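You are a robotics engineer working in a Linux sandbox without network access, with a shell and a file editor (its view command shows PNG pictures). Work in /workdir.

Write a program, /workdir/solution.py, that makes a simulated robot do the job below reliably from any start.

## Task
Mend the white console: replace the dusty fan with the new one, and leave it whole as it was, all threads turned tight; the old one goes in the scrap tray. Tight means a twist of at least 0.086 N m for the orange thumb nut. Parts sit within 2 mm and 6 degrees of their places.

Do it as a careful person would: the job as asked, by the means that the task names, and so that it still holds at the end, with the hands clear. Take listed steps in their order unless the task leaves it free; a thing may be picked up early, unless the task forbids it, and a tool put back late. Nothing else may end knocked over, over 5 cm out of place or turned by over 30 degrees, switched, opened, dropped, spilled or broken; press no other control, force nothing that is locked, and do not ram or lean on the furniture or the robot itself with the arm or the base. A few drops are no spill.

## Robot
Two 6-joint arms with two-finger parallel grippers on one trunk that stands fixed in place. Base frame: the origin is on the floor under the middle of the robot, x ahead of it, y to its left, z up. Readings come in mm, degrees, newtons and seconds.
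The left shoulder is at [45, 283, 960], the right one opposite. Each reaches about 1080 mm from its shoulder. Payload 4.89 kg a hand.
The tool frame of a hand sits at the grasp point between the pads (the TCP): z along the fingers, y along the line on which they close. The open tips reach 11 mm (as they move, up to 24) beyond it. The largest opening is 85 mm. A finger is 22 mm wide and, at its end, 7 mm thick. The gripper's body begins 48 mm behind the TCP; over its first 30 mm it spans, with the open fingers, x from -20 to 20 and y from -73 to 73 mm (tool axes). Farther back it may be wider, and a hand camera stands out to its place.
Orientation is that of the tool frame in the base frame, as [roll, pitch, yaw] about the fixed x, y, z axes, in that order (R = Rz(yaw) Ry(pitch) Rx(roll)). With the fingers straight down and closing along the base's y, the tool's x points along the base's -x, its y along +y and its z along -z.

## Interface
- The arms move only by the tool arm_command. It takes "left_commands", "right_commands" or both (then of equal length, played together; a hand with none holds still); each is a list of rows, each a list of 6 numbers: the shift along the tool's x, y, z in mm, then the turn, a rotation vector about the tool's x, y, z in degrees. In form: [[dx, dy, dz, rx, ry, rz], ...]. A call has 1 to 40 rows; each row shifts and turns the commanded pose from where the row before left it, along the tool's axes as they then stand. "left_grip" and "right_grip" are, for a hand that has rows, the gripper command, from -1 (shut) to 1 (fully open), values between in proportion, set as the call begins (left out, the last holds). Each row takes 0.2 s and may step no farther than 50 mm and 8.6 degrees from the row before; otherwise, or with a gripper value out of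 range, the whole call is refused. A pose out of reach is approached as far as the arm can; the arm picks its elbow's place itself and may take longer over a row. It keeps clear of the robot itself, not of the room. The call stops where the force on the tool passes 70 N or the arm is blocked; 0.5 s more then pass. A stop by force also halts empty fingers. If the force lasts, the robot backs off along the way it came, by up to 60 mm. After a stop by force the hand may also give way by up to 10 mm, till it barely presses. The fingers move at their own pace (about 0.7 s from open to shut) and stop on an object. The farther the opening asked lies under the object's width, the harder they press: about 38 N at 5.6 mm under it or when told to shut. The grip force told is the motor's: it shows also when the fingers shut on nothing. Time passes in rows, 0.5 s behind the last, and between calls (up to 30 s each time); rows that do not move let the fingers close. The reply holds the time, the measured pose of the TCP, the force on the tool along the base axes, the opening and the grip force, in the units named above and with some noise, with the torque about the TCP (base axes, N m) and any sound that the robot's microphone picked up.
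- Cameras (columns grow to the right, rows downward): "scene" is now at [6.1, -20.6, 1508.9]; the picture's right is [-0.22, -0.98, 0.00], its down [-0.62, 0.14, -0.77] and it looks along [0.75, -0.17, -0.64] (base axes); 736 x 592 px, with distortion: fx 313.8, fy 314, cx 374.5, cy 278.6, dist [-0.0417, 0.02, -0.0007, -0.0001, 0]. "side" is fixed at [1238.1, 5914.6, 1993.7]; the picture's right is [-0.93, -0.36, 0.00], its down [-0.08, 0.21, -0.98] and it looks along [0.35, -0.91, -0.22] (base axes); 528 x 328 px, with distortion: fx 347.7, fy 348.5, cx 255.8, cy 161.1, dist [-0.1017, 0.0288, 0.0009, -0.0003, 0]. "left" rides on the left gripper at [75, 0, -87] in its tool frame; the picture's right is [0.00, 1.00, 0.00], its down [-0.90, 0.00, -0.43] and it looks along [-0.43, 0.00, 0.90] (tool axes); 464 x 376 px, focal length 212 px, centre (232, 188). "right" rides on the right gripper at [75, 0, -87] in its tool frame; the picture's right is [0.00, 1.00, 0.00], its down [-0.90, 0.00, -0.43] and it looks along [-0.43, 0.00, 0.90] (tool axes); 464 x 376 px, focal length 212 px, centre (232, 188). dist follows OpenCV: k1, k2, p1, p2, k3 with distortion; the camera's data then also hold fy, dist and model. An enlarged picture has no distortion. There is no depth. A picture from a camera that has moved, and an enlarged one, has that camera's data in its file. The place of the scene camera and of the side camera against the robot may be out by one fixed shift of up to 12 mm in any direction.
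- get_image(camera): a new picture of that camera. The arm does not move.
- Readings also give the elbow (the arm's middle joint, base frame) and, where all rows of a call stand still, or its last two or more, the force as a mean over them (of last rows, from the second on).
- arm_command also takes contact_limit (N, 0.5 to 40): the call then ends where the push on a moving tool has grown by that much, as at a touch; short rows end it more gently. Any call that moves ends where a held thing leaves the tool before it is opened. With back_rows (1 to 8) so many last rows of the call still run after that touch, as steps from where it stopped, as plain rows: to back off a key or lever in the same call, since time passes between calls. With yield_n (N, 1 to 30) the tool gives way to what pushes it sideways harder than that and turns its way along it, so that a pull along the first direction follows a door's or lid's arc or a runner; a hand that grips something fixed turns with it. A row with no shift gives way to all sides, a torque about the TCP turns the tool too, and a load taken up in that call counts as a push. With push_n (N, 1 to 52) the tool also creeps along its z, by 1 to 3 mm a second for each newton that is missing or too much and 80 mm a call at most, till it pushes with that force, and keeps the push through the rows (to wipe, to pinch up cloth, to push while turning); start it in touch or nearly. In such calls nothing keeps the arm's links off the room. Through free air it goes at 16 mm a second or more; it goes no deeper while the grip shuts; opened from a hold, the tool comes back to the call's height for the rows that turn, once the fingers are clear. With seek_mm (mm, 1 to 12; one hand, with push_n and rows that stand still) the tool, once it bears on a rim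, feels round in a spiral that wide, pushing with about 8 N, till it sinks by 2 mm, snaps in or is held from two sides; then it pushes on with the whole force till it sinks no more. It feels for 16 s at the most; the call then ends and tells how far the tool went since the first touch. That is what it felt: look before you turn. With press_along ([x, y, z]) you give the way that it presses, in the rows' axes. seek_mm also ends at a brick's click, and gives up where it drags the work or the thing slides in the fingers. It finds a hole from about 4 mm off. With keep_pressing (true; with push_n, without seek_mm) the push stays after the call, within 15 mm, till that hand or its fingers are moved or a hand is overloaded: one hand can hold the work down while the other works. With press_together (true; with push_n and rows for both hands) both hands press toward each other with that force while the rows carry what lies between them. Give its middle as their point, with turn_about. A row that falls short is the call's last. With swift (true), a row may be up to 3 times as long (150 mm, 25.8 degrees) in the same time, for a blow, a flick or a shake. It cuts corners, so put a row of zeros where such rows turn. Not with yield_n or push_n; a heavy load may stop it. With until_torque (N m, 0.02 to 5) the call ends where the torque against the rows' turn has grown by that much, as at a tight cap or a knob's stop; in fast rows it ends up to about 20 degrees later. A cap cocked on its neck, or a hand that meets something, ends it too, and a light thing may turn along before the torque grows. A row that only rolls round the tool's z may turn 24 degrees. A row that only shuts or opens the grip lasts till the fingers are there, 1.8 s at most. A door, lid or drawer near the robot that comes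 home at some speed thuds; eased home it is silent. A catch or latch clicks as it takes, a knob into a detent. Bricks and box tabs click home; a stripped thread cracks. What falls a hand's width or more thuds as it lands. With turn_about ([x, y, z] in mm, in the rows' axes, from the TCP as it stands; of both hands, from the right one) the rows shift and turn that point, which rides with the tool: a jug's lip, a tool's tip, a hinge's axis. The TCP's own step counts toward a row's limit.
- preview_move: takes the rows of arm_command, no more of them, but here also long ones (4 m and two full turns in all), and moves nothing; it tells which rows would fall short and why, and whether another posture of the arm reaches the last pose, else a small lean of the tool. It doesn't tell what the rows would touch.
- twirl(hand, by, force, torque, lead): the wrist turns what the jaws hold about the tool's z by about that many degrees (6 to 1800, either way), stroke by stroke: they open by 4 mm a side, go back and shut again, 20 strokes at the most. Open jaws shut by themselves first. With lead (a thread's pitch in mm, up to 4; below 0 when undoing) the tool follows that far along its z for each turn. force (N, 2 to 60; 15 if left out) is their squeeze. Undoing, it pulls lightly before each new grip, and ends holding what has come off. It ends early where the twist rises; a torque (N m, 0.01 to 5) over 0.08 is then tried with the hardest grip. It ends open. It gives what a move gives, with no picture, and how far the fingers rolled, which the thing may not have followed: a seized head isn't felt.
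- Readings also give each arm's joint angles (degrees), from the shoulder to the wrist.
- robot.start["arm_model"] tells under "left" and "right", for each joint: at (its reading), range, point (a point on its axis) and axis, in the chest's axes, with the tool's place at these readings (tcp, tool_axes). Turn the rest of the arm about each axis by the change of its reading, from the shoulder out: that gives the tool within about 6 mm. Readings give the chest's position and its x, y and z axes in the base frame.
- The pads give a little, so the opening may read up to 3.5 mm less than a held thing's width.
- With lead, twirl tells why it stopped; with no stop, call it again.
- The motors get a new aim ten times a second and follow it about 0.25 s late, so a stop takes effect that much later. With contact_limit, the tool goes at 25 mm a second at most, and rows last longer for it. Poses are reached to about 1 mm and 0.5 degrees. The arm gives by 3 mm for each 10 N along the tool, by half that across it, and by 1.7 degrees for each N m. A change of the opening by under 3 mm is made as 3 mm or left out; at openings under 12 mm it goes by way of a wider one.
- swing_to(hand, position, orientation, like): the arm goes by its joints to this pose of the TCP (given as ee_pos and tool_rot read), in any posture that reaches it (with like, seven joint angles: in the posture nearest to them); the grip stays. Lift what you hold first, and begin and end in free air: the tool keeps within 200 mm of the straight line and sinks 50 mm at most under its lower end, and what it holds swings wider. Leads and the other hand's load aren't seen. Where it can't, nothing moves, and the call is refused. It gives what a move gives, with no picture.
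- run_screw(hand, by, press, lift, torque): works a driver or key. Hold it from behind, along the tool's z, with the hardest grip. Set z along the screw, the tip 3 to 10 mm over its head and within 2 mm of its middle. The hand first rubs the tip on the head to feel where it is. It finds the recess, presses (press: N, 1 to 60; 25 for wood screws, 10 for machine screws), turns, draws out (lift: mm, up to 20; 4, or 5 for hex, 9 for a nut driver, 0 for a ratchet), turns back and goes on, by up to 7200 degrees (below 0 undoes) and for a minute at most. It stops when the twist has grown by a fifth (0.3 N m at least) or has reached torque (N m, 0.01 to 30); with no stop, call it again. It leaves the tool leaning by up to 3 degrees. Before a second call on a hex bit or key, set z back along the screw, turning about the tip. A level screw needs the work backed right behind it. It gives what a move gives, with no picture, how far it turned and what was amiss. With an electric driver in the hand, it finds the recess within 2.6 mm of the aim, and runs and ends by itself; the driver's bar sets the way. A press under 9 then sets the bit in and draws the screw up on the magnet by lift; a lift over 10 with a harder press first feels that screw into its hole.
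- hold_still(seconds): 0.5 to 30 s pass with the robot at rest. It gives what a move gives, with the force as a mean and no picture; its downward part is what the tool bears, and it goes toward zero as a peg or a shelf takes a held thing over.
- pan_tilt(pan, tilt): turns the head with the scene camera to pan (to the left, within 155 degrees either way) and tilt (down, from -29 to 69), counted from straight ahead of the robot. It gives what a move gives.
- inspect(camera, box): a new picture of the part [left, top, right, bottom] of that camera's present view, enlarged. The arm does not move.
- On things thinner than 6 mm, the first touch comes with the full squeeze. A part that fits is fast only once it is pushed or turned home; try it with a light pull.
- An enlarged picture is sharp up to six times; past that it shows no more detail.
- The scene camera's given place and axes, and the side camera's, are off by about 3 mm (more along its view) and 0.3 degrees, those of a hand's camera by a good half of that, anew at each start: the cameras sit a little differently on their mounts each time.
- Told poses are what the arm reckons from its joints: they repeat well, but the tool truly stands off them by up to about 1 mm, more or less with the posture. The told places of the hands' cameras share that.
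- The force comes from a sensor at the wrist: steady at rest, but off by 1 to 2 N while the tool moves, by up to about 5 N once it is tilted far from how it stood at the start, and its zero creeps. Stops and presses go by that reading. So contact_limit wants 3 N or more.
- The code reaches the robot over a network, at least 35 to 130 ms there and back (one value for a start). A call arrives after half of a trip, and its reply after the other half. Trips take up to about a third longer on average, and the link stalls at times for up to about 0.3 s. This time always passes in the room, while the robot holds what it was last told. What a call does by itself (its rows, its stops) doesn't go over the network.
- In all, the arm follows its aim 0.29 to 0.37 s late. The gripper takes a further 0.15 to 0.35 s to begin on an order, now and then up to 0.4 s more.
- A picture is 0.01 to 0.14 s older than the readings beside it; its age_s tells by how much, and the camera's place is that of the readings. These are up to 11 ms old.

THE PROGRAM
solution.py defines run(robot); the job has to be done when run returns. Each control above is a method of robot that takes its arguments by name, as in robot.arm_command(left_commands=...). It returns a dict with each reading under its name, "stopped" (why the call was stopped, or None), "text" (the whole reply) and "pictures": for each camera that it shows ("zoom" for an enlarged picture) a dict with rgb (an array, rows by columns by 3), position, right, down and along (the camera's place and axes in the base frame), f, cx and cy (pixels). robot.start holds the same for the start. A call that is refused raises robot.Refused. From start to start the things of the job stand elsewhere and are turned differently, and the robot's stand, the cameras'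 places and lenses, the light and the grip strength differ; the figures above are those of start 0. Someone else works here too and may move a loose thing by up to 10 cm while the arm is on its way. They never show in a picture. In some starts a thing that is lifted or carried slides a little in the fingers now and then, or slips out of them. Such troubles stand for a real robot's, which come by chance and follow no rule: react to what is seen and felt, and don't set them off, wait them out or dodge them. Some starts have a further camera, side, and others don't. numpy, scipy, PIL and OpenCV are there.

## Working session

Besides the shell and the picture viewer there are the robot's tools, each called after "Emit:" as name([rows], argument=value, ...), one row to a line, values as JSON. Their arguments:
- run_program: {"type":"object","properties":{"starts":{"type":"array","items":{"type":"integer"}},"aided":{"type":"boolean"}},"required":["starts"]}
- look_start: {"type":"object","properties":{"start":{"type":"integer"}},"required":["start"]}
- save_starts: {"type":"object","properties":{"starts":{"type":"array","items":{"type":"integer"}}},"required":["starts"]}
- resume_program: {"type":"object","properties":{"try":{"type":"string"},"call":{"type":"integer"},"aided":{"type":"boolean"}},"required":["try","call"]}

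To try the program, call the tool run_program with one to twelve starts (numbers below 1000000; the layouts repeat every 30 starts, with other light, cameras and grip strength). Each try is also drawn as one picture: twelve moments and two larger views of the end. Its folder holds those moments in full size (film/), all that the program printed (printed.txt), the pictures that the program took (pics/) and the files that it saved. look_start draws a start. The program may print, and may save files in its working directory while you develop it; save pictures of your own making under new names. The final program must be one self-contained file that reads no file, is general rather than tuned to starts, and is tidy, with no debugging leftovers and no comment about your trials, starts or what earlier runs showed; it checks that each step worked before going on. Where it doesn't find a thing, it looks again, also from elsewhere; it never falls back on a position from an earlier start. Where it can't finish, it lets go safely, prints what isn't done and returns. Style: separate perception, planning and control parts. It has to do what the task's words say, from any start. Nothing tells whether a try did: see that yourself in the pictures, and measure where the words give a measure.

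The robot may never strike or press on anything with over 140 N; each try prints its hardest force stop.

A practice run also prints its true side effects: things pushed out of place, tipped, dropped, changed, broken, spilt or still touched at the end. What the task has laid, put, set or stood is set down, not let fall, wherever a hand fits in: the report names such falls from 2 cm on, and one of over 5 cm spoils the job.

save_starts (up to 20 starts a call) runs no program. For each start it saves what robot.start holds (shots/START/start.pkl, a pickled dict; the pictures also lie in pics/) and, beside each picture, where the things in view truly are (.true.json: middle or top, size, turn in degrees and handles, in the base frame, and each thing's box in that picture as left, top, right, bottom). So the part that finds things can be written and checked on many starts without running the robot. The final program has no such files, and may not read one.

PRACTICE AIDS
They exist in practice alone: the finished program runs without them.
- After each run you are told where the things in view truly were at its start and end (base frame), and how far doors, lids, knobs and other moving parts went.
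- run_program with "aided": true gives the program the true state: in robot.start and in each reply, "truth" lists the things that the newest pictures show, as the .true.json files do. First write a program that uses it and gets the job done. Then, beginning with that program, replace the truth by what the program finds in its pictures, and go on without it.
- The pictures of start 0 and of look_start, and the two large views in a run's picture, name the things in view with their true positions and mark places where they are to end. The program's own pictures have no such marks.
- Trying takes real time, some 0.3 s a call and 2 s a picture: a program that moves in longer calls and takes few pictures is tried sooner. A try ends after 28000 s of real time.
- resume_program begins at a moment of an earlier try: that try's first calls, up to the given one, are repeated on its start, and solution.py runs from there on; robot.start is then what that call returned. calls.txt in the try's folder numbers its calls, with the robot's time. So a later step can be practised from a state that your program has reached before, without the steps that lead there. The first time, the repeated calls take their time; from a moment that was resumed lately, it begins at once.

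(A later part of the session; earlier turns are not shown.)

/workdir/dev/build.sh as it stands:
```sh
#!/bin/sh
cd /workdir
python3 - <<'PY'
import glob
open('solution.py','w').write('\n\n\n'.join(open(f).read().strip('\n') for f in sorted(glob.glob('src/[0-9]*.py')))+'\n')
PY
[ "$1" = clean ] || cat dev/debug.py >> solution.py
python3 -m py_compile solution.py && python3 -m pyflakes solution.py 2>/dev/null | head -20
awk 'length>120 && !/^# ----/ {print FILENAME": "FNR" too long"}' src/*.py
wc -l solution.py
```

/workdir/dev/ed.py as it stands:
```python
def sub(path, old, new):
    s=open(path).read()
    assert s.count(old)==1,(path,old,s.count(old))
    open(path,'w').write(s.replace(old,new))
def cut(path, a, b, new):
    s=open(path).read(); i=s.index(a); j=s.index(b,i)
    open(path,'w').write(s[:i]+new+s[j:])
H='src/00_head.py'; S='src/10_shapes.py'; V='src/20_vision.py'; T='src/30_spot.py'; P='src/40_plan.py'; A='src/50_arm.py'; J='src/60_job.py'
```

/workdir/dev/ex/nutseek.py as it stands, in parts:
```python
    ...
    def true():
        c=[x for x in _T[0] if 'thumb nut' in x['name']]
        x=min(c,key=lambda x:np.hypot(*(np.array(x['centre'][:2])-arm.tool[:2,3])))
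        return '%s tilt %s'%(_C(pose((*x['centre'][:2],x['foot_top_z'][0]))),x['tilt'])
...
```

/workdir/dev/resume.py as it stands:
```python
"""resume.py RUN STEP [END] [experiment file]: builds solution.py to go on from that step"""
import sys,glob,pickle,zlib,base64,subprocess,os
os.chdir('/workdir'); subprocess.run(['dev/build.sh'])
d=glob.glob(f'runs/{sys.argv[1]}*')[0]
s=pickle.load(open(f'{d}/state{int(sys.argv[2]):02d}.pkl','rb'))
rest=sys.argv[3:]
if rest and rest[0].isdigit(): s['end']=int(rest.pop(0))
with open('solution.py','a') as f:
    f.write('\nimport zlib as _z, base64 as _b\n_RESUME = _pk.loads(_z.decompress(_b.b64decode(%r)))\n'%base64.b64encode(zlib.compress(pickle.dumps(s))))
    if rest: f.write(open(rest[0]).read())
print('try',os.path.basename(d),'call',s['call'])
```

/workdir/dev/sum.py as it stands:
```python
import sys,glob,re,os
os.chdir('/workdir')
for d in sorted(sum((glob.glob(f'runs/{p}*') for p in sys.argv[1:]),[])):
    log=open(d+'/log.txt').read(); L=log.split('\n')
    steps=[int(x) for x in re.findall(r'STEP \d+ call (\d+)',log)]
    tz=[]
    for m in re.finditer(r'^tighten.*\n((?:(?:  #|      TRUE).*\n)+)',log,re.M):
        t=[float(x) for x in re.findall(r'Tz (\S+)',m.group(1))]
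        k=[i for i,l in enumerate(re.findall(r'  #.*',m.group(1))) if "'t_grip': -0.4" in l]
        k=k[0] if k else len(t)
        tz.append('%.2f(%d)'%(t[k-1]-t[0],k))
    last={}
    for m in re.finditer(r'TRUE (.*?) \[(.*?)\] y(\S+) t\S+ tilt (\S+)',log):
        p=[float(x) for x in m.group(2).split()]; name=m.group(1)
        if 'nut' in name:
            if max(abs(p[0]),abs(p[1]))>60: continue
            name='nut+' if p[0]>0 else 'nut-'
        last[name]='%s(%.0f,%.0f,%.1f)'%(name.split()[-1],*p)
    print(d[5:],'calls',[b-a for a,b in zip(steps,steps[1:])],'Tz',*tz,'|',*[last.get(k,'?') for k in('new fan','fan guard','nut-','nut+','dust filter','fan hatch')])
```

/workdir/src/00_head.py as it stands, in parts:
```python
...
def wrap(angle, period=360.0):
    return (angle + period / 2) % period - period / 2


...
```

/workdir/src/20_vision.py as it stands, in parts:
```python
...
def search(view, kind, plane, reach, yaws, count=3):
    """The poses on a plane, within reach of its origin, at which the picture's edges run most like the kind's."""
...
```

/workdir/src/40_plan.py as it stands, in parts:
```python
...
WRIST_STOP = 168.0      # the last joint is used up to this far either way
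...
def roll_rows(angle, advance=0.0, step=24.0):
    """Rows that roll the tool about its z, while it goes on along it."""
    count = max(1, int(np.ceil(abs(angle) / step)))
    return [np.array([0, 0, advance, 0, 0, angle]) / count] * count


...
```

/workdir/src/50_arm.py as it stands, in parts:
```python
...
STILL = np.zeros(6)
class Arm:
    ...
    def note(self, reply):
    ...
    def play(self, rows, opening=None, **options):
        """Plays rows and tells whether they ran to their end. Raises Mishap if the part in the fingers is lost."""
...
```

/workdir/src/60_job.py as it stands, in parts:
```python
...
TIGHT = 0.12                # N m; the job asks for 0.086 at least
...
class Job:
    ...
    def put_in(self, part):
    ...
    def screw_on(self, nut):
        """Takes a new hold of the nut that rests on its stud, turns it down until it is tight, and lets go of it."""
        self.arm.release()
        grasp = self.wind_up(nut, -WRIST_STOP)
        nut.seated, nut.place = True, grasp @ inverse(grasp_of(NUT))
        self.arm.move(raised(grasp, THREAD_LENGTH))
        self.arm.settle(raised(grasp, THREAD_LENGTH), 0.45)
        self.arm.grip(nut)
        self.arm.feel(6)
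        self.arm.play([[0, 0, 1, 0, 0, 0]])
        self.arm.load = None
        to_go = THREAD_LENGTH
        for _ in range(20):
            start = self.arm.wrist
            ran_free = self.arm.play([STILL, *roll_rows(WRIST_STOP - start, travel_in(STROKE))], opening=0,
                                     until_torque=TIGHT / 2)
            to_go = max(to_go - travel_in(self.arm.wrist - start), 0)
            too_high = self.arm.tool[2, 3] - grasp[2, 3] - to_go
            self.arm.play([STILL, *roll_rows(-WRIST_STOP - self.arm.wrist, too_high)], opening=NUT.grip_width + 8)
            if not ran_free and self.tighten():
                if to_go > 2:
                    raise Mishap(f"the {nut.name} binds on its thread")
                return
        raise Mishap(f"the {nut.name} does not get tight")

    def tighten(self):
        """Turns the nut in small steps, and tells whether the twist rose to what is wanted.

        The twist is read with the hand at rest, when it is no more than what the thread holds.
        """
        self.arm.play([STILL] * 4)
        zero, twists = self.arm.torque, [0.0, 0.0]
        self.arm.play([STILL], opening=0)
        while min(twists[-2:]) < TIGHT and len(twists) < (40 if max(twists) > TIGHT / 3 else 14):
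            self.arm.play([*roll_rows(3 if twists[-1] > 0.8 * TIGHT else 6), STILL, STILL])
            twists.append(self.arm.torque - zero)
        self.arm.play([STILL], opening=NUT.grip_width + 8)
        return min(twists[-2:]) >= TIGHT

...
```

```bash
cd /workdir && cat > dev/ex/ramp.py <<'EOF'

def _EXPERIMENT(job):
    arm=job.arm; nut=job.nuts[1]
    def tyaw():
        c=[x for x in _T[0] if 'thumb nut' in x['name']]
        x=min(c,key=lambda x:np.hypot(*(np.array(x['centre'][:2])-arm.tool[:2,3])))
        return x['yaw']
    def tighten():
        last=tyaw(); total=0
        for th in (0.06,0.08,0.1,0.1,0.12,0.12,0.15,0.15,0.2,0.2,0.25,0.25,0.3,0.3,0.4,0.4,0.5,0.6,0.8):
            arm.play([STILL],opening=0); arm.play([STILL]*2); z=arm.torque; w0=arm.wrist
            r=job.robot.arm_command(right_commands=[[0,0,0,0,0,3]]*40,until_torque=th); arm.note(r)
            d=wrap(last-tyaw()); last=tyaw(); total+=d
            print('th',th,'wrist',round(arm.wrist-w0),'nut',d,'total',total,'Tz0',z,'Tz',arm.torque,'w',arm.width,r['stopped'],[l for l in r['text'].split('\n') if 'heard' in l])
            arm.play([STILL,*roll_rows(-WRIST_STOP-arm.wrist+np.random.uniform(0,45))],opening=24)
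        return True
    job.tighten=tighten
    job.put_in(nut)
EOF
python3 dev/resume.py 039_start51 10 dev/ex/ramp.py
```

```text
1670 solution.py
try 039_start51 call 213
```

Emit:
resume_program(try="039_start51", call=213, aided=true)

```text
start 51: the program ran to its end; ended at 717 s after 123 calls; force stops 0; side effects: none; picture: runs/040_start51/film.png
truly, at the start (base frame, mm): new fan middle [319.0, -246.0, 757.0], turned -38.0 degrees; fan hatch middle [425.0, -480.0, 821.0], turned -90.0 degrees; scrap top [520.0, -265.0, 754.0], turned -90.0 degrees; white console middle [425.0, -480.0, 784.0], turned -90.0 degrees; console work board middle [455.0, -480.0, 749.0], turned -90.0 degrees; purple small plug middle [553.0, -23.0, 749.0], turned 90.0 degrees; blue flat plug middle [564.0, -61.0, 749.0], turned 90.0 degrees; red flat plug middle [561.0, 15.0, 749.0], turned 90.0 degrees; yellow small plug middle [556.0, -99.0, 749.0], turned 90.0 degrees; green small plug middle [552.0, 53.0, 749.0], turned 90.0 degrees; purple lead middle [694.0, -23.0, 747.0]; lead mat middle [700.0, -23.0, 742.0], turned -90.0 degrees; blue lead middle [707.0, -61.0, 747.0]; red lead middle [705.0, 15.0, 747.0]; yellow lead middle [697.0, -99.0, 747.0]; green lead middle [693.0, 53.0, 747.0]
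truly, at the end (base frame, mm): new fan middle [424.0, -480.0, 783.0], turned -1.0 degrees; fan guard middle [424.0, -480.0, 796.0], turned -90.0 degrees; dust filter middle [395.0, -740.0, 757.0], turned -90.0 degrees; orange thumb nut middle [385.0, -312.0, 755.0], turned -115.0 degrees; orange thumb nut middle [449.0, -505.0, 798.0], turned -13.0 degrees; fan hatch middle [380.0, -37.0, 749.0], turned -90.0 degrees; dusty fan middle [520.0, -264.0, 761.0], turned -90.0 degrees; scrap top [520.0, -265.0, 754.0], turned -90.0 degrees; white console middle [424.0, -480.0, 784.0], turned -90.0 degrees; console work board middle [455.0, -480.0, 749.0], turned -90.0 degrees; scrap tray middle [520.0, -265.0, 762.0], turned -90.0 degrees; console leaflet middle [793.0, -419.0, 873.0], turned -105.0 degrees
ose is now the measured one []
th 0.1 wrist 2 nut 2.0 total 8.0 Tz0 0.02 Tz -0.06 w 16.1 stopped in row 3 (right hand): the torque grew by the amount asked; the commanded pose is now the measured one []
th 0.1 wrist 2 nut 1.0 total 9.0 Tz0 0.0 Tz -0.08 w 16.1 stopped in row 3 (right hand): the torque grew by the amount asked; the commanded pose is now the measured one []
th 0.12 wrist 5 nut 5.0 total 14.0 Tz0 -0.02 Tz -0.07 w 14.9 stopped in row 3 (right hand): the torque grew by the amount asked; the commanded pose is now the measured one []
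th 0.12 wrist 10 nut 8.0 total 22.0 Tz0 -0.01 Tz -0.05 w 16.1 stopped in row 4 (right hand): the torque grew by the amount asked; the commanded pose is now the measured one []
th 0.15 wrist 2 nut -2.0 total 20.0 Tz0 -0.05 Tz -0.1 w 15.6 stopped in row 3 (right hand): the torque grew by the amount asked; the commanded pose is now the measured one []
th 0.15 wrist 13 nut 11.0 total 31.0 Tz0 0.03 Tz -0.11 w 16.1 stopped in row 5 (right hand): the torque grew by the amount asked; the commanded pose is now the measured one []
th 0.2 wrist 4 nut 0.0 total 31.0 Tz0 0.01 Tz -0.14 w 14.9 stopped in row 3 (right hand): the torque grew by the amount asked; the commanded pose is now the measured one []
th 0.2 wrist 3 nut 0.0 total 31.0 Tz0 0.03 Tz -0.11 w 14.9 stopped in row 3 (right hand): the torque grew by the amount asked; the commanded pose is now the measured one []
th 0.25 wrist 24 nut 4.0 total 35.0 Tz0 0.0 Tz -0.14 w 14.9 stopped in row 9 (right hand): the torque grew by the amount asked; the commanded pose is now the measured one []
th 0.25 wrist 12 nut 2.0 total 37.0 Tz0 -0.1 Tz -0.14 w 14.9 stopped in row 6 (right hand): the torque grew by the amount asked; the commanded pose is now the measured one []
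th 0.3 wrist 24 nut 8.0 total 45.0 Tz0 -0.03 Tz -0.08 w 14.9 stopped in row 10 (right hand): the torque grew by the amount asked; the commanded pose is now the measured one []
th 0.3 wrist 23 nut 1.0 total 46.0 Tz0 -0.02 Tz -0.07 w 14.9 stopped in row 9 (right hand): the torque grew by the amount asked; the commanded pose is now the measured one []
th 0.4 wrist 120 nut 11.0 total 57.0 Tz0 -0.01 Tz 0.15 w 14.9 None []
th 0.4 wrist 120 nut 73.0 total 130.0 Tz0 -0.01 Tz 0.05 w 14.9 None []
th 0.5 wrist 120 nut 1.0 total 131.0 Tz0 0.18 Tz 0.01 w 15.6 None []
th 0.6 wrist 120 nut 114.0 total 245.0 Tz0 0.1 Tz 0.1 w 16.1 None []
th 0.8 wrist 120 nut 3.0 total 248.0 Tz0 -0.07 Tz 0.06 w 15.6 None []
time 717.2 calls 336 views 5
```

```bash
cd /workdir && python3 - <<'EOF'
exec(open('dev/ed.py').read())
sub(J, "until_torque=TIGHT / 2)", "until_torque=TIGHT)")
sub(J, "len(twists) < (40 if max(twists) > TIGHT / 3 else 14):", "len(twists) < 16:")
EOF
dev/build.sh
```

```text
1670 solution.py
```

Emit:
run_program(starts=[53,54,55,56,58,59,60,61,62,63,64,65], aided=true)

```text
start 53: the program ran to its end; ended at 741 s after 370 calls; force stops 0; side effects: none; picture: runs/041_start53/film.png
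truly, at the start (base frame, mm): new fan middle [574.0, -6.0, 757.0], turned 112.0 degrees; fan hatch middle [781.0, -110.0, 821.0], turned -45.0 degrees; scrap top [697.0, 110.0, 754.0], turned -45.0 degrees; yellow small plug middle [604.0, 252.0, 749.0], turned 135.0 degrees; blue flat plug middle [583.0, 285.0, 749.0], turned 135.0 degrees; purple small plug middle [549.0, 304.0, 749.0], turned 135.0 degrees; red flat plug middle [528.0, 337.0, 749.0], turned 135.0 degrees; scrap tray middle [697.0, 110.0, 762.0], turned -45.0 degrees; green small plug middle [494.0, 357.0, 749.0], turned 135.0 degrees; yellow lead middle [704.0, 352.0, 747.0]; purple lead middle [648.0, 404.0, 747.0]; blue lead middle [684.0, 386.0, 747.0]; lead mat middle [653.0, 408.0, 742.0], turned -45.0 degrees; red lead middle [629.0, 438.0, 747.0]; white console middle [781.0, -110.0, 784.0], turned -45.0 degrees; green lead middle [594.0, 457.0, 747.0]
truly, at the end (base frame, mm): new fan middle [782.0, -109.0, 783.0], turned 135.0 degrees; fan hatch middle [781.0, -109.0, 821.0], turned -45.0 degrees; dusty fan middle [695.0, 110.0, 761.0], turned -45.0 degrees; scrap top [696.0, 110.0, 754.0], turned -45.0 degrees; white console middle [781.0, -109.0, 784.0], turned -45.0 degrees; console work board middle [803.0, -88.0, 749.0], turned -45.0 degrees; scrap tray middle [696.0, 110.0, 762.0], turned -45.0 degrees; console leaflet middle [1083.0, 86.0, 873.0], turned -60.0 degrees
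time 741.0 calls 370 views 61

start 54: the program ran to its end; ended at 771 s after 379 calls; force stops 0; side effects: none; picture: runs/041_start54/film.png
truly, at the start (base frame, mm): new fan middle [489.0, 105.0, 757.0], turned 17.0 degrees; fan hatch middle [746.0, -4.0, 821.0], turned -45.0 degrees; scrap top [661.0, 216.0, 754.0], turned -45.0 degrees; yellow small plug middle [569.0, 358.0, 749.0], turned 135.0 degrees; blue flat plug middle [548.0, 391.0, 749.0], turned 135.0 degrees; purple small plug middle [513.0, 410.0, 749.0], turned 135.0 degrees; yellow lead middle [669.0, 458.0, 747.0]; red flat plug middle [493.0, 443.0, 749.0], turned 135.0 degrees; blue lead middle [649.0, 492.0, 747.0]; purple lead middle [613.0, 510.0, 747.0]; scrap tray middle [661.0, 216.0, 762.0], turned -45.0 degrees; lead mat middle [617.0, 514.0, 742.0], turned -45.0 degrees; green small plug middle [459.0, 463.0, 749.0], turned 135.0 degrees; red lead middle [594.0, 544.0, 747.0]; green lead middle [559.0, 563.0, 747.0]; yellow flat plug middle [770.0, 560.0, 749.0], turned -45.0 degrees
truly, at the end (base frame, mm): new fan middle [747.0, -3.0, 783.0], turned 45.0 degrees; fan hatch middle [746.0, -3.0, 821.0], turned -45.0 degrees; dusty fan middle [660.0, 217.0, 761.0], turned -45.0 degrees; scrap top [661.0, 216.0, 754.0], turned -45.0 degrees; white console middle [746.0, -3.0, 784.0], turned -45.0 degrees; console work board middle [767.0, 18.0, 749.0], turned -45.0 degrees; scrap tray middle [661.0, 216.0, 762.0], turned -45.0 degrees; green lead middle [559.0, 563.0, 747.0]; green small plug middle [459.0, 463.0, 749.0], turned 135.0 degrees; console leaflet middle [939.0, 357.0, 873.0], turned -40.0 degrees
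time 771.4 calls 379 views 61

start 55: the program ran to its end; ended at 742 s after 365 calls; force stops 0; side effects: none; picture: runs/041_start55/film.png
truly, at the start (base frame, mm): new fan middle [473.0, 152.0, 757.0], turned -66.0 degrees; fan hatch middle [711.0, 32.0, 821.0], turned -45.0 degrees; scrap top [626.0, 251.0, 754.0], turned -45.0 degrees; yellow small plug middle [534.0, 394.0, 749.0], turned 135.0 degrees; blue flat plug middle [512.0, 426.0, 749.0], turned 135.0 degrees; purple small plug middle [478.0, 445.0, 749.0], turned 135.0 degrees; scrap tray middle [626.0, 251.0, 762.0], turned -45.0 degrees; red flat plug middle [457.0, 478.0, 749.0], turned 135.0 degrees; green small plug middle [423.0, 498.0, 749.0], turned 135.0 degrees; yellow lead middle [633.0, 494.0, 747.0]; blue lead middle [614.0, 527.0, 747.0]; purple lead middle [578.0, 545.0, 747.0]; lead mat middle [582.0, 549.0, 742.0], turned -45.0 degrees; red lead middle [559.0, 580.0, 747.0]; green lead middle [523.0, 598.0, 747.0]; white console middle [711.0, 32.0, 784.0], turned -45.0 degrees
truly, at the end (base frame, mm): new fan middle [710.0, 32.0, 783.0], turned -45.0 degrees; fan hatch middle [710.0, 32.0, 821.0], turned -45.0 degrees; dusty fan middle [624.0, 252.0, 761.0], turned -45.0 degrees; scrap top [626.0, 251.0, 754.0], turned -45.0 degrees; white console middle [710.0, 32.0, 784.0], turned -45.0 degrees; console work board middle [732.0, 53.0, 749.0], turned -45.0 degrees; scrap tray middle [626.0, 251.0, 762.0], turned -45.0 degrees; console leaflet middle [1005.0, 215.0, 873.0], turned -36.0 degrees; green lead middle [523.0, 598.0, 747.0]; green small plug middle [423.0, 498.0, 749.0], turned 135.0 degrees; red flat plug middle [457.0, 478.0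, 749.0], turned 135.0 degrees; red lead middle [559.0, 580.0, 747.0]
time 741.7 calls 365 views 61

start 56: the program ran to its end; ended at 757 s after 384 calls; force stops 0; side effects: none; picture: runs/041_start56/film.png
truly, at the start (base frame, mm): new fan middle [475.0, -59.0, 755.0], turned 145.0 degrees; fan hatch middle [746.0, -145.0, 821.0], turned -45.0 degrees; scrap top [575.0, 47.0, 754.0], turned -151.0 degrees; yellow small plug middle [569.0, 217.0, 749.0], turned 135.0 degrees; blue flat plug middle [548.0, 249.0, 749.0], turned 135.0 degrees; purple small plug middle [513.0, 269.0, 749.0], turned 135.0 degrees; red flat plug middle [493.0, 302.0, 749.0], turned 135.0 degrees; scrap tray middle [575.0, 47.0, 762.0], turned -151.0 degrees; green small plug middle [459.0, 322.0, 749.0], turned 135.0 degrees; yellow lead middle [669.0, 317.0, 747.0]; blue lead middle [649.0, 351.0, 747.0]; purple lead middle [613.0, 368.0, 747.0]; lead mat middle [617.0, 373.0, 742.0], turned -45.0 degrees; red lead middle [594.0, 403.0, 747.0]; green lead middle [559.0, 422.0, 747.0]; white console middle [746.0, -145.0, 784.0], turned -45.0 degrees
truly, at the end (base frame, mm): new fan middle [746.0, -145.0, 783.0], turned -135.0 degrees; fan hatch middle [746.0, -145.0, 821.0], turned -45.0 degrees; dusty fan middle [574.0, 47.0, 761.0], turned -61.0 degrees; scrap top [575.0, 47.0, 754.0], turned -151.0 degrees; white console middle [746.0, -145.0, 784.0], turned -45.0 degrees; console work board middle [767.0, -124.0, 749.0], turned -45.0 degrees; scrap tray middle [575.0, 47.0, 762.0], turned -151.0 degrees; console leaflet middle [987.0, 136.0, 873.0], turned -40.0 degrees
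time 757.3 calls 384 views 61

start 58: the program ran to its end; ended at 755 s after 391 calls; force stops 0; side effects: none; picture: runs/041_start58/film.png
truly, at the start (base frame, mm): new fan middle [552.0, -50.0, 757.0], turned 66.0 degrees; fan hatch middle [746.0, -145.0, 821.0], turned -45.0 degrees; scrap top [661.0, 74.0, 754.0], turned -45.0 degrees; yellow small plug middle [569.0, 217.0, 749.0], turned 135.0 degrees; blue flat plug middle [548.0, 249.0, 749.0], turned 135.0 degrees; scrap tray middle [661.0, 74.0, 762.0], turned -45.0 degrees; purple small plug middle [513.0, 269.0, 749.0], turned 135.0 degrees; red flat plug middle [493.0, 302.0, 749.0], turned 135.0 degrees; yellow lead middle [669.0, 317.0, 747.0]; green small plug middle [459.0, 322.0, 749.0], turned 135.0 degrees; blue lead middle [649.0, 351.0, 747.0]; purple lead middle [613.0, 368.0, 747.0]; lead mat middle [617.0, 373.0, 742.0], turned -45.0 degrees; red lead middle [594.0, 403.0, 747.0]; green lead middle [559.0, 422.0, 747.0]
truly, at the end (base frame, mm): new fan middle [747.0, -145.0, 783.0], turned 45.0 degrees; fan hatch middle [747.0, -145.0, 821.0], turned -45.0 degrees; dusty fan middle [661.0, 76.0, 761.0], turned -45.0 degrees; scrap top [661.0, 74.0, 754.0], turned -45.0 degrees; white console middle [747.0, -145.0, 784.0], turned -45.0 degrees; console work board middle [767.0, -124.0, 749.0], turned -45.0 degrees; scrap tray middle [661.0, 74.0, 762.0], turned -45.0 degrees; console leaflet middle [956.0, 88.0, 873.0], turned -44.0 degrees
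time 754.9 calls 391 views 61

start 59: the program ran to its end; ended at 807 s after 411 calls; force stops 0; side effects: none; picture: runs/041_start59/film.png
truly, at the start (base frame, mm): new fan middle [585.0, -8.0, 757.0], turned 140.0 degrees; fan hatch middle [781.0, -110.0, 821.0], turned -45.0 degrees; scrap top [697.0, 110.0, 754.0], turned -45.0 degrees; yellow small plug middle [604.0, 252.0, 749.0], turned 135.0 degrees; blue flat plug middle [583.0, 285.0, 749.0], turned 135.0 degrees; purple small plug middle [549.0, 304.0, 749.0], turned 135.0 degrees; scrap tray middle [697.0, 110.0, 762.0], turned -45.0 degrees; yellow lead middle [704.0, 352.0, 747.0]; red flat plug middle [528.0, 337.0, 749.0], turned 135.0 degrees; blue lead middle [684.0, 386.0, 747.0]; purple lead middle [648.0, 404.0, 747.0]; green small plug middle [494.0, 357.0, 749.0], turned 135.0 degrees; lead mat middle [653.0, 408.0, 742.0], turned -45.0 degrees; red lead middle [629.0, 438.0, 747.0]; green lead middle [594.0, 457.0, 747.0]; yellow flat plug middle [806.0, 454.0, 749.0], turned -45.0 degrees
truly, at the end (base frame, mm): new fan middle [781.0, -110.0, 783.0], turned 135.0 degrees; fan hatch middle [781.0, -110.0, 821.0], turned -45.0 degrees; dusty fan middle [696.0, 110.0, 761.0], turned -45.0 degrees; scrap top [697.0, 110.0, 754.0], turned -45.0 degrees; white console middle [781.0, -110.0, 784.0], turned -45.0 degrees; console work board middle [803.0, -88.0, 749.0], turned -45.0 degrees; scrap tray middle [697.0, 110.0, 762.0], turned -45.0 degrees; console leaflet middle [1079.0, 75.0, 873.0], turned -53.0 degrees
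Setback: the hatch slipped out of the fingers.
time 806.8 calls 411 views 64

start 60: the program ran to its end; ended at 782 s after 397 calls; force stops 0; side effects: none; picture: runs/041_start60/film.png
truly, at the start (base frame, mm): new fan middle [489.0, -18.0, 757.0], turned -169.0 degrees; fan hatch middle [711.0, -110.0, 821.0], turned -45.0 degrees; scrap top [626.0, 110.0, 754.0], turned -45.0 degrees; yellow small plug middle [534.0, 252.0, 749.0], turned 135.0 degrees; blue flat plug middle [512.0, 285.0, 749.0], turned 135.0 degrees; yellow lead middle [633.0, 352.0, 747.0]; scrap tray middle [626.0, 110.0, 762.0], turned -45.0 degrees; blue lead middle [614.0, 386.0, 747.0]; purple small plug middle [478.0, 304.0, 749.0], turned 135.0 degrees; purple lead middle [578.0, 404.0, 747.0]; lead mat middle [582.0, 408.0, 742.0], turned -45.0 degrees; red flat plug middle [457.0, 337.0, 749.0], turned 135.0 degrees; red lead middle [559.0, 438.0, 747.0]; green small plug middle [423.0, 357.0, 749.0], turned 135.0 degrees; green lead middle [523.0, 457.0, 747.0]; white console middle [711.0, -110.0, 784.0], turned -45.0 degrees
truly, at the end (base frame, mm): new fan middle [711.0, -109.0, 783.0], turned -135.0 degrees; fan hatch middle [711.0, -110.0, 821.0], turned -45.0 degrees; dusty fan middle [626.0, 110.0, 761.0], turned -45.0 degrees; scrap top [626.0, 110.0, 754.0], turned -45.0 degrees; white console middle [711.0, -110.0, 784.0], turned -45.0 degrees; console work board middle [732.0, -88.0, 749.0], turned -45.0 degrees; scrap tray middle [626.0, 110.0, 762.0], turned -45.0 degrees; console leaflet middle [942.0, 198.0, 873.0], turned -48.0 degrees
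Setback: the fingers did not get hold of the first nut.
time 781.9 calls 397 views 68

start 61: the program ran to its end; ended at 746 s after 376 calls; force stops 0; side effects: none; picture: runs/041_start61/film.png
truly, at the start (base frame, mm): new fan middle [520.0, 100.0, 757.0], turned -12.0 degrees; fan hatch middle [781.0, -39.0, 821.0], turned -45.0 degrees; scrap top [697.0, 180.0, 754.0], turned -45.0 degrees; yellow small plug middle [604.0, 323.0, 749.0], turned 135.0 degrees; blue flat plug middle [583.0, 355.0, 749.0], turned 135.0 degrees; purple small plug middle [549.0, 375.0, 749.0], turned 135.0 degrees; red flat plug middle [528.0, 408.0, 749.0], turned 135.0 degrees; white console middle [781.0, -39.0, 784.0], turned -45.0 degrees; green small plug middle [494.0, 428.0, 749.0], turned 135.0 degrees; scrap tray middle [697.0, 180.0, 762.0], turned -45.0 degrees; yellow lead middle [704.0, 423.0, 747.0]; purple lead middle [648.0, 474.0, 747.0]; blue lead middle [684.0, 457.0, 747.0]; lead mat middle [653.0, 479.0, 742.0], turned -45.0 degrees; console work board middle [803.0, -18.0, 749.0], turned -45.0 degrees; red lead middle [629.0, 509.0, 747.0]
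truly, at the end (base frame, mm): new fan middle [782.0, -38.0, 783.0], turned -45.0 degrees; fan hatch middle [781.0, -38.0, 821.0], turned -45.0 degrees; dusty fan middle [695.0, 181.0, 761.0], turned -45.0 degrees; scrap top [697.0, 180.0, 754.0], turned -45.0 degrees; white console middle [781.0, -38.0, 784.0], turned -45.0 degrees; console work board middle [803.0, -18.0, 749.0], turned -45.0 degrees; scrap tray middle [697.0, 180.0, 762.0], turned -45.0 degrees; console leaflet middle [1046.0, 231.0, 873.0], turned -29.0 degrees
time 746.1 calls 376 views 61

start 62: the program ran to its end; ended at 831 s after 428 calls; force stops 0; side effects: none; picture: runs/041_start62/film.png
truly, at the start (base frame, mm): new fan middle [522.0, 91.0, 757.0], turned -133.0 degrees; fan hatch middle [781.0, -39.0, 821.0], turned -45.0 degrees; scrap top [697.0, 180.0, 754.0], turned -45.0 degrees; yellow small plug middle [604.0, 323.0, 749.0], turned 135.0 degrees; blue flat plug middle [583.0, 355.0, 749.0], turned 135.0 degrees; yellow lead middle [704.0, 423.0, 747.0]; blue lead middle [684.0, 457.0, 747.0]; purple small plug middle [549.0, 375.0, 749.0], turned 135.0 degrees; purple lead middle [648.0, 474.0, 747.0]; lead mat middle [653.0, 479.0, 742.0], turned -45.0 degrees; red flat plug middle [528.0, 408.0, 749.0], turned 135.0 degrees; red lead middle [629.0, 509.0, 747.0]; green small plug middle [494.0, 428.0, 749.0], turned 135.0 degrees; green lead middle [594.0, 528.0, 747.0]; scrap tray middle [697.0, 180.0, 762.0], turned -45.0 degrees; yellow flat plug middle [806.0, 524.0, 749.0], turned -45.0 degrees
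truly, at the end (base frame, mm): new fan middle [781.0, -40.0, 783.0], turned -135.0 degrees; fan hatch middle [781.0, -39.0, 821.0], turned -45.0 degrees; dusty fan middle [696.0, 181.0, 761.0], turned -45.0 degrees; scrap top [696.0, 180.0, 754.0], turned -45.0 degrees; white console middle [781.0, -39.0, 784.0], turned -45.0 degrees; console work board middle [803.0, -18.0, 749.0], turned -45.0 degrees; scrap tray middle [696.0, 180.0, 762.0], turned -45.0 degrees; console leaflet middle [1039.0, 165.0, 873.0], turned -43.0 degrees
Setback: the dust filter does not go into its place.
time 830.9 calls 428 views 65

start 63: the program ran to its end; ended at 791 s after 384 calls; force stops 0; side effects: none; picture: runs/041_start63/film.png
truly, at the start (base frame, mm): new fan middle [555.0, -146.0, 755.0], turned 99.0 degrees; fan hatch middle [781.0, -180.0, 821.0], turned -45.0 degrees; scrap top [697.0, 39.0, 754.0], turned -45.0 degrees; yellow small plug middle [604.0, 182.0, 749.0], turned 135.0 degrees; blue flat plug middle [583.0, 214.0, 749.0], turned 135.0 degrees; purple small plug middle [549.0, 233.0, 749.0], turned 135.0 degrees; red flat plug middle [528.0, 266.0, 749.0], turned 135.0 degrees; green small plug middle [494.0, 286.0, 749.0], turned 135.0 degrees; scrap tray middle [697.0, 39.0, 762.0], turned -45.0 degrees; purple lead middle [648.0, 333.0, 747.0]; yellow lead middle [704.0, 281.0, 747.0]; blue lead middle [684.0, 315.0, 747.0]; lead mat middle [653.0, 337.0, 742.0], turned -45.0 degrees; red lead middle [629.0, 368.0, 747.0]; green lead middle [594.0, 386.0, 747.0]; purple flat plug middle [750.0, 435.0, 749.0], turned -45.0 degrees
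truly, at the end (base frame, mm): new fan middle [781.0, -180.0, 783.0], turned 135.0 degrees; fan hatch middle [781.0, -181.0, 821.0], turned -45.0 degrees; dusty fan middle [695.0, 40.0, 761.0], turned -45.0 degrees; scrap top [697.0, 39.0, 754.0], turned -45.0 degrees; white console middle [781.0, -181.0, 784.0], turned -45.0 degrees; console work board middle [803.0, -159.0, 749.0], turned -45.0 degrees; scrap tray middle [697.0, 39.0, 762.0], turned -45.0 degrees; console leaflet middle [1069.0, 42.0, 873.0], turned -35.0 degrees
time 791.2 calls 384 views 61

start 64: the program ran to its end; ended at 756 s after 387 calls; force stops 0; side effects: none; picture: runs/041_start64/film.png
truly, at the start (base frame, mm): new fan middle [613.0, 47.0, 757.0], turned 82.0 degrees; fan hatch middle [852.0, -110.0, 821.0], turned -45.0 degrees; scrap top [767.0, 110.0, 754.0], turned -45.0 degrees; blue flat plug middle [654.0, 285.0, 749.0], turned 135.0 degrees; yellow small plug middle [675.0, 252.0, 749.0], turned 135.0 degrees; purple small plug middle [619.0, 304.0, 749.0], turned 135.0 degrees; red flat plug middle [599.0, 337.0, 749.0], turned 135.0 degrees; green small plug middle [565.0, 357.0, 749.0], turned 135.0 degrees; yellow lead middle [775.0, 352.0, 747.0]; purple lead middle [719.0, 404.0, 747.0]; blue lead middle [755.0, 386.0, 747.0]; lead mat middle [723.0, 408.0, 742.0], turned -45.0 degrees; scrap tray middle [767.0, 110.0, 762.0], turned -45.0 degrees; red lead middle [700.0, 438.0, 747.0]; green lead middle [665.0, 457.0, 747.0]; white console middle [852.0, -110.0, 784.0], turned -45.0 degrees
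truly, at the end (base frame, mm): new fan middle [853.0, -110.0, 783.0], turned 45.0 degrees; fan hatch middle [852.0, -110.0, 821.0], turned -45.0 degrees; dusty fan middle [766.0, 111.0, 761.0], turned -45.0 degrees; scrap top [767.0, 110.0, 754.0], turned -45.0 degrees; white console middle [852.0, -110.0, 784.0], turned -45.0 degrees; console work board middle [873.0, -88.0, 749.0], turned -45.0 degrees; scrap tray middle [767.0, 110.0, 762.0], turned -45.0 degrees; console leaflet middle [1107.0, 164.0, 873.0], turned -56.0 degrees
time 756.0 calls 387 views 64

start 65: the program ran to its end; ended at 788 s after 396 calls; force stops 0; side effects: none; picture: runs/041_start65/film.png
truly, at the start (base frame, mm): new fan middle [354.0, -213.0, 757.0], turned -120.0 degrees; fan hatch middle [425.0, -480.0, 821.0], turned -90.0 degrees; scrap top [520.0, -265.0, 754.0], turned -90.0 degrees; white console middle [425.0, -480.0, 784.0], turned -90.0 degrees; console work board middle [455.0, -480.0, 749.0], turned -90.0 degrees; blue flat plug middle [564.0, -61.0, 749.0], turned 90.0 degrees; yellow small plug middle [556.0, -99.0, 749.0], turned 90.0 degrees; purple small plug middle [553.0, -23.0, 749.0], turned 90.0 degrees; red flat plug middle [561.0, 15.0, 749.0], turned 90.0 degrees; green small plug middle [552.0, 53.0, 749.0], turned 90.0 degrees; console leaflet middle [782.0, -436.0, 873.0], turned -96.0 degrees; yellow lead middle [697.0, -99.0, 747.0]; purple lead middle [694.0, -23.0, 747.0]; blue lead middle [707.0, -61.0, 747.0]; lead mat middle [700.0, -23.0, 742.0], turned -90.0 degrees; red lead middle [705.0, 15.0, 747.0]
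truly, at the end (base frame, mm): new fan middle [425.0, -480.0, 783.0], turned -90.0 degrees; fan hatch middle [425.0, -480.0, 821.0], turned -90.0 degrees; dusty fan middle [520.0, -264.0, 761.0], turned -90.0 degrees; scrap top [520.0, -265.0, 754.0], turned -90.0 degrees; white console middle [425.0, -480.0, 784.0], turned -90.0 degrees; console work board middle [455.0, -480.0, 749.0], turned -90.0 degrees; scrap tray middle [520.0, -265.0, 762.0], turned -90.0 degrees; console leaflet middle [782.0, -436.0, 873.0], turned -96.0 degrees
Setback: the fingers did not get hold of the second nut.
time 788.1 calls 396 views 68
```

```bash
cd /workdir; python3 dev/sum.py 041 | cut -c1-260; grep -n "^!!" runs/041_*/log.txt | cut -c1-200; cat > dev/tz <<'EOF'
#!/bin/bash
for r in runs/$1*; do echo == $r; awk '/^tighten/{p=1} /^STEP|^put_in/{p=0} p' $r/log.txt | grep -v TRUE | sed -E 's/ F \[[^]]*\]//; s/\{[^}]*\}//' | awk '{ if ($0 ~ /^  #/) { match($0,/j-?[0-9]+/); j=substr($0,RSTART,RLENGTH); match($0,/Tz [-0-9.]+/); t=substr($0,RSTART+3,RLENGTH-3); s=($0 ~ /stopped/)?"*":""; if ($0 !~ /view/) printf "%s%s ", t,s } else if ($0 !~ /fit/) printf "\n" }'; echo; done
EOF
chmod +x dev/tz; dev/tz 041
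```

```text
041_start53 calls [14, 6, 15, 16, 33, 35, 17, 30, 26, 23, 53, 50, 21, 20] Tz 0.14(7) 0.14(6) | fan(-1,1,-41.9) guard(-0,1,-26.9) nut-(-25,-24,-24.9) nut+(24,25,-24.9) filter(0,-0,1.1) hatch(-0,1,-5.9)
041_start54 calls [14, 6, 15, 16, 33, 33, 17, 29, 26, 25, 53, 58, 21, 22] Tz 0.20(8) 0.12(12) | fan(0,0,-41.6) guard(-1,0,-26.6) nut-(-25,-25,-24.7) nut+(25,25,-24.6) filter(0,0,-17.6) hatch(-0,-0,-5.5)
041_start55 calls [14, 6, 16, 16, 33, 35, 17, 29, 25, 22, 50, 51, 20, 20] Tz 0.15(6) 0.18(7) | fan(-1,-0,-41.9) guard(-1,-0,-9.9) nut-(-26,-25,-24.8) nut+(25,25,-24.9) filter(0,-0,-17.9) hatch(-0,0,-6.0)
041_start56 calls [14, 6, 15, 16, 33, 33, 17, 29, 24, 23, 60, 61, 22, 20] Tz 0.19(15) 0.15(15) | fan(0,-0,-41.9) guard(-1,0,-26.8) nut-(-24,-26,-24.7) nut+(26,25,-24.8) filter(1,-0,-17.9) hatch(0,-1,-4.9)
041_start58 calls [14, 6, 15, 16, 33, 35, 17, 29, 25, 23, 61, 61, 23, 22] Tz 0.17(14) 0.20(16) | fan(-1,0,-42.2) guard(-1,0,-27.2) nut-(-27,-26,-25.0) nut+(24,25,-25.2) filter(-1,-0,-18.1) hatch(-1,-0,-6.2)
041_start59 calls [14, 6, 16, 16, 34, 33, 17, 29, 25, 22, 76, 59, 20, 33] Tz 0.14(16) 0.18(8) 0.13(13) | fan(0,-1,-41.9) guard(1,0,-27.0) nut-(-25,-25,-25.0) nut+(26,25,-24.9) filter(1,0,-17.9) hatch(-0,-0,-4.9)
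041_start60 calls [14, 6, 15, 16, 33, 34, 17, 29, 23, 22, 58, 76, 23, 20] Tz 0.14(15) 0.17(5) | fan(-1,0,-42.1) guard(0,-0,-9.0) nut-(-25,-25,-25.1) nut+(25,24,-25.1) filter(-1,0,1.9) hatch(-1,0,-5.1)
041_start61 calls [14, 6, 15, 16, 34, 33, 18, 29, 24, 24, 56, 55, 21, 20] Tz 0.17(7) 0.16(8) | fan(-1,0,-42.3) guard(-1,0,-27.2) nut-(-25,-25,-25.1) nut+(25,25,-25.2) filter(-0,-0,-18.3) hatch(-1,-0,-6.3)
041_start62 calls [14, 6, 15, 16, 33, 34, 17, 29, 23, 22, 58, 78, 51, 21] Tz 0.15(9) 0.10(16) 0.19(12) | fan(1,1,-41.9) guard(0,-0,-26.8) nut-(-25,-24,-24.8) nut+(24,25,-24.9) filter(0,1,-17.9) hatch(1,1,-1.9)
041_start63 calls [14, 6, 15, 16, 33, 34, 17, 29, 26, 23, 61, 55, 22, 22] Tz 0.15(16) 0.13(12) | fan(-0,0,-41.9) guard(-1,0,-26.8) nut-(-25,-25,-24.8) nut+(25,25,-24.8) filter(0,-0,-17.7) hatch(0,-0,-5.7)
041_start64 calls [14, 12, 15, 16, 34, 34, 17, 29, 22, 23, 56, 61, 23, 20] Tz 0.12(6) 0.13(15) | fan(0,1,-41.6) guard(-1,1,-26.8) nut-(-25,-25,-24.6) nut+(25,24,-24.7) filter(-0,1,-17.7) hatch(-1,0,-4.7)
041_start65 calls [14, 6, 15, 16, 34, 34, 17, 29, 24, 22, 75, 56, 23, 20] Tz 0.19(4) 0.13(10) | fan(-0,0,-41.6) guard(0,-0,-26.7) nut-(-25,-25,-24.8) nut+(25,25,-24.7) filter(-1,-1,-17.8) hatch(0,0,-4.8)
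runs/041_start59/log.txt:696:!! take Mishap the hatch slipped out of the fingers
runs/041_start59/log.txt:697:!! put_in Mishap the hatch slipped out of the fingers
runs/041_start60/log.txt:522:!! close_on Mishap the fingers did not get hold of the first nut
runs/041_start60/log.txt:523:!! take Mishap the fingers did not get hold of the first nut
runs/041_start60/log.txt:524:!! put_in Mishap the fingers did not get hold of the first nut
runs/041_start62/log.txt:682:!! put_in Mishap the dust filter does not go into its place
runs/041_start65/log.txt:425:!! close_on Mishap the fingers did not get hold of the second nut
runs/041_start65/log.txt:426:!! take Mishap the fingers did not get hold of the second nut
runs/041_start65/log.txt:427:!! put_in Mishap the fingers did not get hold of the second nut
== runs/041_start53

0.0 0.05 0.08 0.07 0.09 0.14 0.14 0.01 -0.01 0.01 0.02 
0.01 0.08 0.09 0.07 0.14 0.15 -0.01 -0.01 0.0 -0.01 
== runs/041_start54

0.0 0.07 0.09 0.13 0.07 0.09 0.14 0.2 0.0 -0.01 -0.02 -0.03 
0.02 -0.01 0.01 -0.03 0.03 -0.02 0.04 0.1 0.08 0.1 0.15 0.14 0.0 0.0 -0.03 -0.02 
== runs/041_start55

0.01 0.13 0.13 0.09 0.16 0.16 -0.01 -0.02 -0.02 -0.01 
-0.02 0.04 0.02 0.1 0.07 0.1 0.16 -0.01 0.0 -0.02 -0.01 
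== runs/041_start56

0.02 0.07 0.1 0.1 0.14 0.12 0.13 0.11 0.07 0.1 -0.03 -0.11 0.01 0.15 0.21 0.03 0.02 -0.02 0.02 
0.02 0.03 -0.03 0.0 0.07 0.07 0.04 0.07 0.1 0.11 0.12 0.13 0.13 0.16 0.17 0.02 0.03 -0.01 0.0 
== runs/041_start58

0.01 0.02 0.06 0.1 0.07 0.09 -0.01 -0.09 0.02 0.09 0.13 0.1 0.16 0.18 0.0 0.01 0.0 0.0 
0.0 0.04 0.07 0.1 0.1 0.09 0.15 0.05 0.01 -0.02 -0.12 0.1 0.17 0.11 0.22 0.2 -0.01 0.0 -0.01 0.01 
== runs/041_start59

0.03 0.07 0.11 0.11 0.12 0.26 0.13 0.22 0.07 0.12 0.11 0.02 0.02 0.16 0.13 0.17 0.0 -0.3* 0.02 
0.03 0.07 0.12 0.02 -0.02 -0.02 0.21 0.21 0.01 0.02 0.01 0.01 
0.03 0.02 0.09 0.1 0.08 0.08 0.05 0.03 0.01 -0.06 0.12 0.18 0.16 0.02 0.02 0.02 0.03 
== runs/041_start60

0.0 0.0 0.08 0.05 0.1 0.06 0.06 0.06 0.03 -0.01 0.03 0.11 0.1 0.12 0.14 0.0 -0.02 -0.01 0.03 
0.01 0.03 0.09 0.17 0.18 0.02 0.0 0.02 0.03 
== runs/041_start61

0.01 0.05 0.06 0.09 0.11 0.15 0.18 0.0 0.02 0.0 0.01 
0.01 0.04 0.11 0.11 0.12 0.1 0.15 0.17 0.01 0.0 0.0 0.01 
== runs/041_start62

0.04 0.12 0.1 0.1 0.12 0.17 0.15 0.16 0.19 0.02 0.0 -0.01 0.01 
-0.01 0.03 0.06 0.04 0.08 0.12 0.09 0.09 0.07 0.08 0.07 0.1 -0.01 -0.01 -0.04 0.09 0.01 -0.21* 0.0 
0.0 0.01 0.11 0.1 0.13 0.05 -0.01 -0.02 0.14 0.09 0.15 0.19 0.0 0.02 0.0 -0.01 
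== runs/041_start63

0.02 0.05 0.11 0.13 0.1 0.13 0.12 0.13 0.12 0.02 0.04 -0.05 0.0 0.13 0.15 0.17 0.01 0.01 0.0 0.01 
0.02 0.01 0.06 0.02 0.08 0.02 -0.05 0.04 0.08 0.09 0.15 0.15 0.02 0.01 0.01 0.02 
== runs/041_start64

0.02 0.1 0.15 0.12 0.14 0.14 0.01 0.0 0.01 0.01 
0.01 0.0 0.07 0.12 0.08 0.1 0.07 0.03 -0.05 0.11 0.11 0.12 0.11 0.14 0.14 0.03 0.01 0.0 0.01 
== runs/041_start65

-0.02 0.09 0.1 0.17 -0.04 -0.02 -0.01 -0.01 
-0.02 0.04 -0.04 0.07 0.05 0.05 0.11 0.08 0.13 0.11 -0.02 -0.02 -0.02 -0.01 
```

```bash
cd /workdir && n=$(grep -n "does not go into" runs/041_start62/log.txt | head -1 | cut -d: -f1); sed -n "$((n-20)),$((n+2))p" runs/041_start62/log.txt | cut -c1-260
```

```text
  #358 view 51
measure_held  t710 #358
    fit v51 FILTER [-0.71  0.8  19.01] y0.32 t0.35 vs guess [-0.66 -0.51 -0.29 -0.08 -0.17  0.04] q [0.89, 0.88, 0.88, 0.88] seen 0.49 0.5s
    held [-0.36 -0.51 -0.06 -0.08 -0.27  0.04]
    fit v51 CONSOLE [-0.05 -0.07  0.03] y-0.00 t0.01 vs guess [-0.05 -0.07  0.03  0.    0.01 -0.  ] q [1.0, 0.95, 0.94, 0.74] seen 0.50 0.1s
  #359 t712  n2 {} [-0.04  0.37 33.62] y-0.24 t0.40 j64 F [0.1, -0.3, 0.1] Tz 0.0 w 12.0 38.1 
      TRUE dust filter [0.41 0.07 2.12] y-0.05 t0.13 tilt 0 {}
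  #360 t713  n3 {} [ 0.81  0.08 33.52] y-0.15 t0.30 j63 F [0.0, -0.3, -0.1] Tz 0.01 w 12.0 37.3 
      TRUE dust filter [1.12 0.78 1.12] y-0.05 t0.13 tilt 0 {}
  #361 t714  n3 {} [ 0.32  1.   33.42] y-0.15 t0.30 j63 F [0.0, -0.2, 0.1] Tz 0.02 w 12.0 37.7 
  #362 t716  n3 {} [ 0.53  0.51 33.32] y-0.05 t0.29 j63 F [0.0, 0.3, 0.3] Tz -0.01 w 12.0 38.0 
  #363 t718  n11 {'_limit': 4.0} [ 1.15  0.45 25.62] y-0.05 t0.19 j63 F [0.3, 0.3, 1.3] Tz 0.03 w 12.0 37.5 stopped in row 6 touch
      TRUE dust filter [ 1.11  0.79 -5.88] y-0.05 t0.13 tilt 0 {}
  #364 t721  n2 {'push_n': 10.0, 'eek_mm': 3} [ 0.79  0.11 19.22] y0.15 t2.02 j64 F [0.0, -0.1, 1.8] Tz 0.02 w 12.0 38.3 stopped in row 2 it sank and bears again, or is held from two sides the right tool went since the first touch: [-0.6, -0.1, -5.9]
      TRUE dust filter [  1.8    0.1  -17.88] y-0.05 t0.13 tilt 6 {}
  #365 t723  n6 {'_limit': 10.0} [ 0.65  0.11 19.22] y0.15 t2.02 j64 F [-0.1, 0.1, 1.8] Tz -0.01 w 12.0 38.3 stopped in row 4 touch
  #366 t725  n7 {'_limit': 16.0} [ 1.1   0.22 34.82] y0.15 t2.02 j64 F [0.2, 0.0, -0.2] Tz -0.01 w 12.0 37.7 
      TRUE dust filter [ 1.82  0.07 -1.88] y-0.05 t0.13 tilt 6 {}
  #367 t726  n2 {} [ 0.7   0.05 50.12] y0.15 t2.02 j64 F [0.3, 0.0, -0.2] Tz 0.0 w 12.0 37.8 
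      TRUE dust filter [ 1.84  0.05 13.12] y-0.05 t0.13 tilt 6 {}
!! put_in Mishap the dust filter does not go into its place
put_in dust filter t726 #367
lay_aside  t726 #367
```

```bash
cd /workdir && cat > dev/t8.py <<'EOF'
import re,glob,sys,numpy as np
np.set_printoptions(precision=2,suppress=True,linewidth=200)
from collections import defaultdict
D=defaultdict(list)
for d in sorted(sum([glob.glob(f'runs/{p}*') for p in sys.argv[1:]],[])):
    L=open(d+'/log.txt').read().split('\n')
    for i,l in enumerate(L):
        m=re.match(r'lower_over_seat (.*) t\d',l)
        if not m: continue
        calls=[];held=None;true=None;con=None
        for k in L[i+1:i+40]:
            if k.startswith('!!'): break
            c=re.search(r'#\d+ t\d+ .*?n(\d+) (\{.*?\}) \[\s*(\S+)\s+(\S+)\s+(\S+?)\s*\] y(\S+) t(\S+)',k)
            if c:
                if calls and '_limit' in calls[-1][0]: nxt=c[2]; break
                calls.append((c[2],np.array([float(c[j]) for j in (3,4,5)]),float(c[7])))
            if k.strip().startswith('held ['): held=np.array(k.split('[')[1].strip(' ]').split(),float)
            t=re.search(r'TRUE (.*?) \[\s*(\S+)\s+(\S+)\s+(\S+?)\s*\]',k)
            if t and m[1].split()[-1] in t[1] and abs(float(t[2]))<40: true=np.array([float(t[j]) for j in (2,3,4)])
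        if len(calls)>2 and '_limit' in calls[-1][0] and true is not None:
            name=m[1].split()[-1]
            if name=='nut': true[:2]-=25*np.sign(true[:2])
            D[name].append(np.r_[(calls[-1][1]-calls[-2][1])[:2],true,len(calls)-3,'seek' in nxt or 'eek' in nxt])
for n,v in D.items():
    v=np.array(v); print(n,len(v),'drift',v[:,:2].mean(0),v[:,:2].std(0),'true',v[:,2:4].mean(0),v[:,2:4].std(0),'settles',v[:,5].mean(),'seeks',v[:,6].mean())
EOF
python3 dev/t8.py 036 037 038 039 041
```

```text
fan 58 drift [0.05 0.2 ] [0.28 0.34] true [0.17 0.16] [0.54 0.57] settles 1.1896551724137931 seeks 0.05172413793103448
guard 57 drift [-0.04  0.11] [0.26 0.27] true [0.05 0.12] [0.64 0.49] settles 1.1578947368421053 seeks 0.017543859649122806
nut 112 drift [-0.05 -0.06] [0.28 0.31] true [ 0.05 -0.14] [0.6  0.47] settles 1.1875 seeks 1.0
filter 59 drift [0.01 0.18] [0.26 0.31] true [0.5  0.19] [0.59 0.58] settles 1.2203389830508475 seeks 0.15254237288135594
hatch 58 drift [0.09 0.19] [0.23 0.26] true [0.03 0.05] [0.62 0.56] settles 1.0517241379310345 seeks 0.25862068965517243
```

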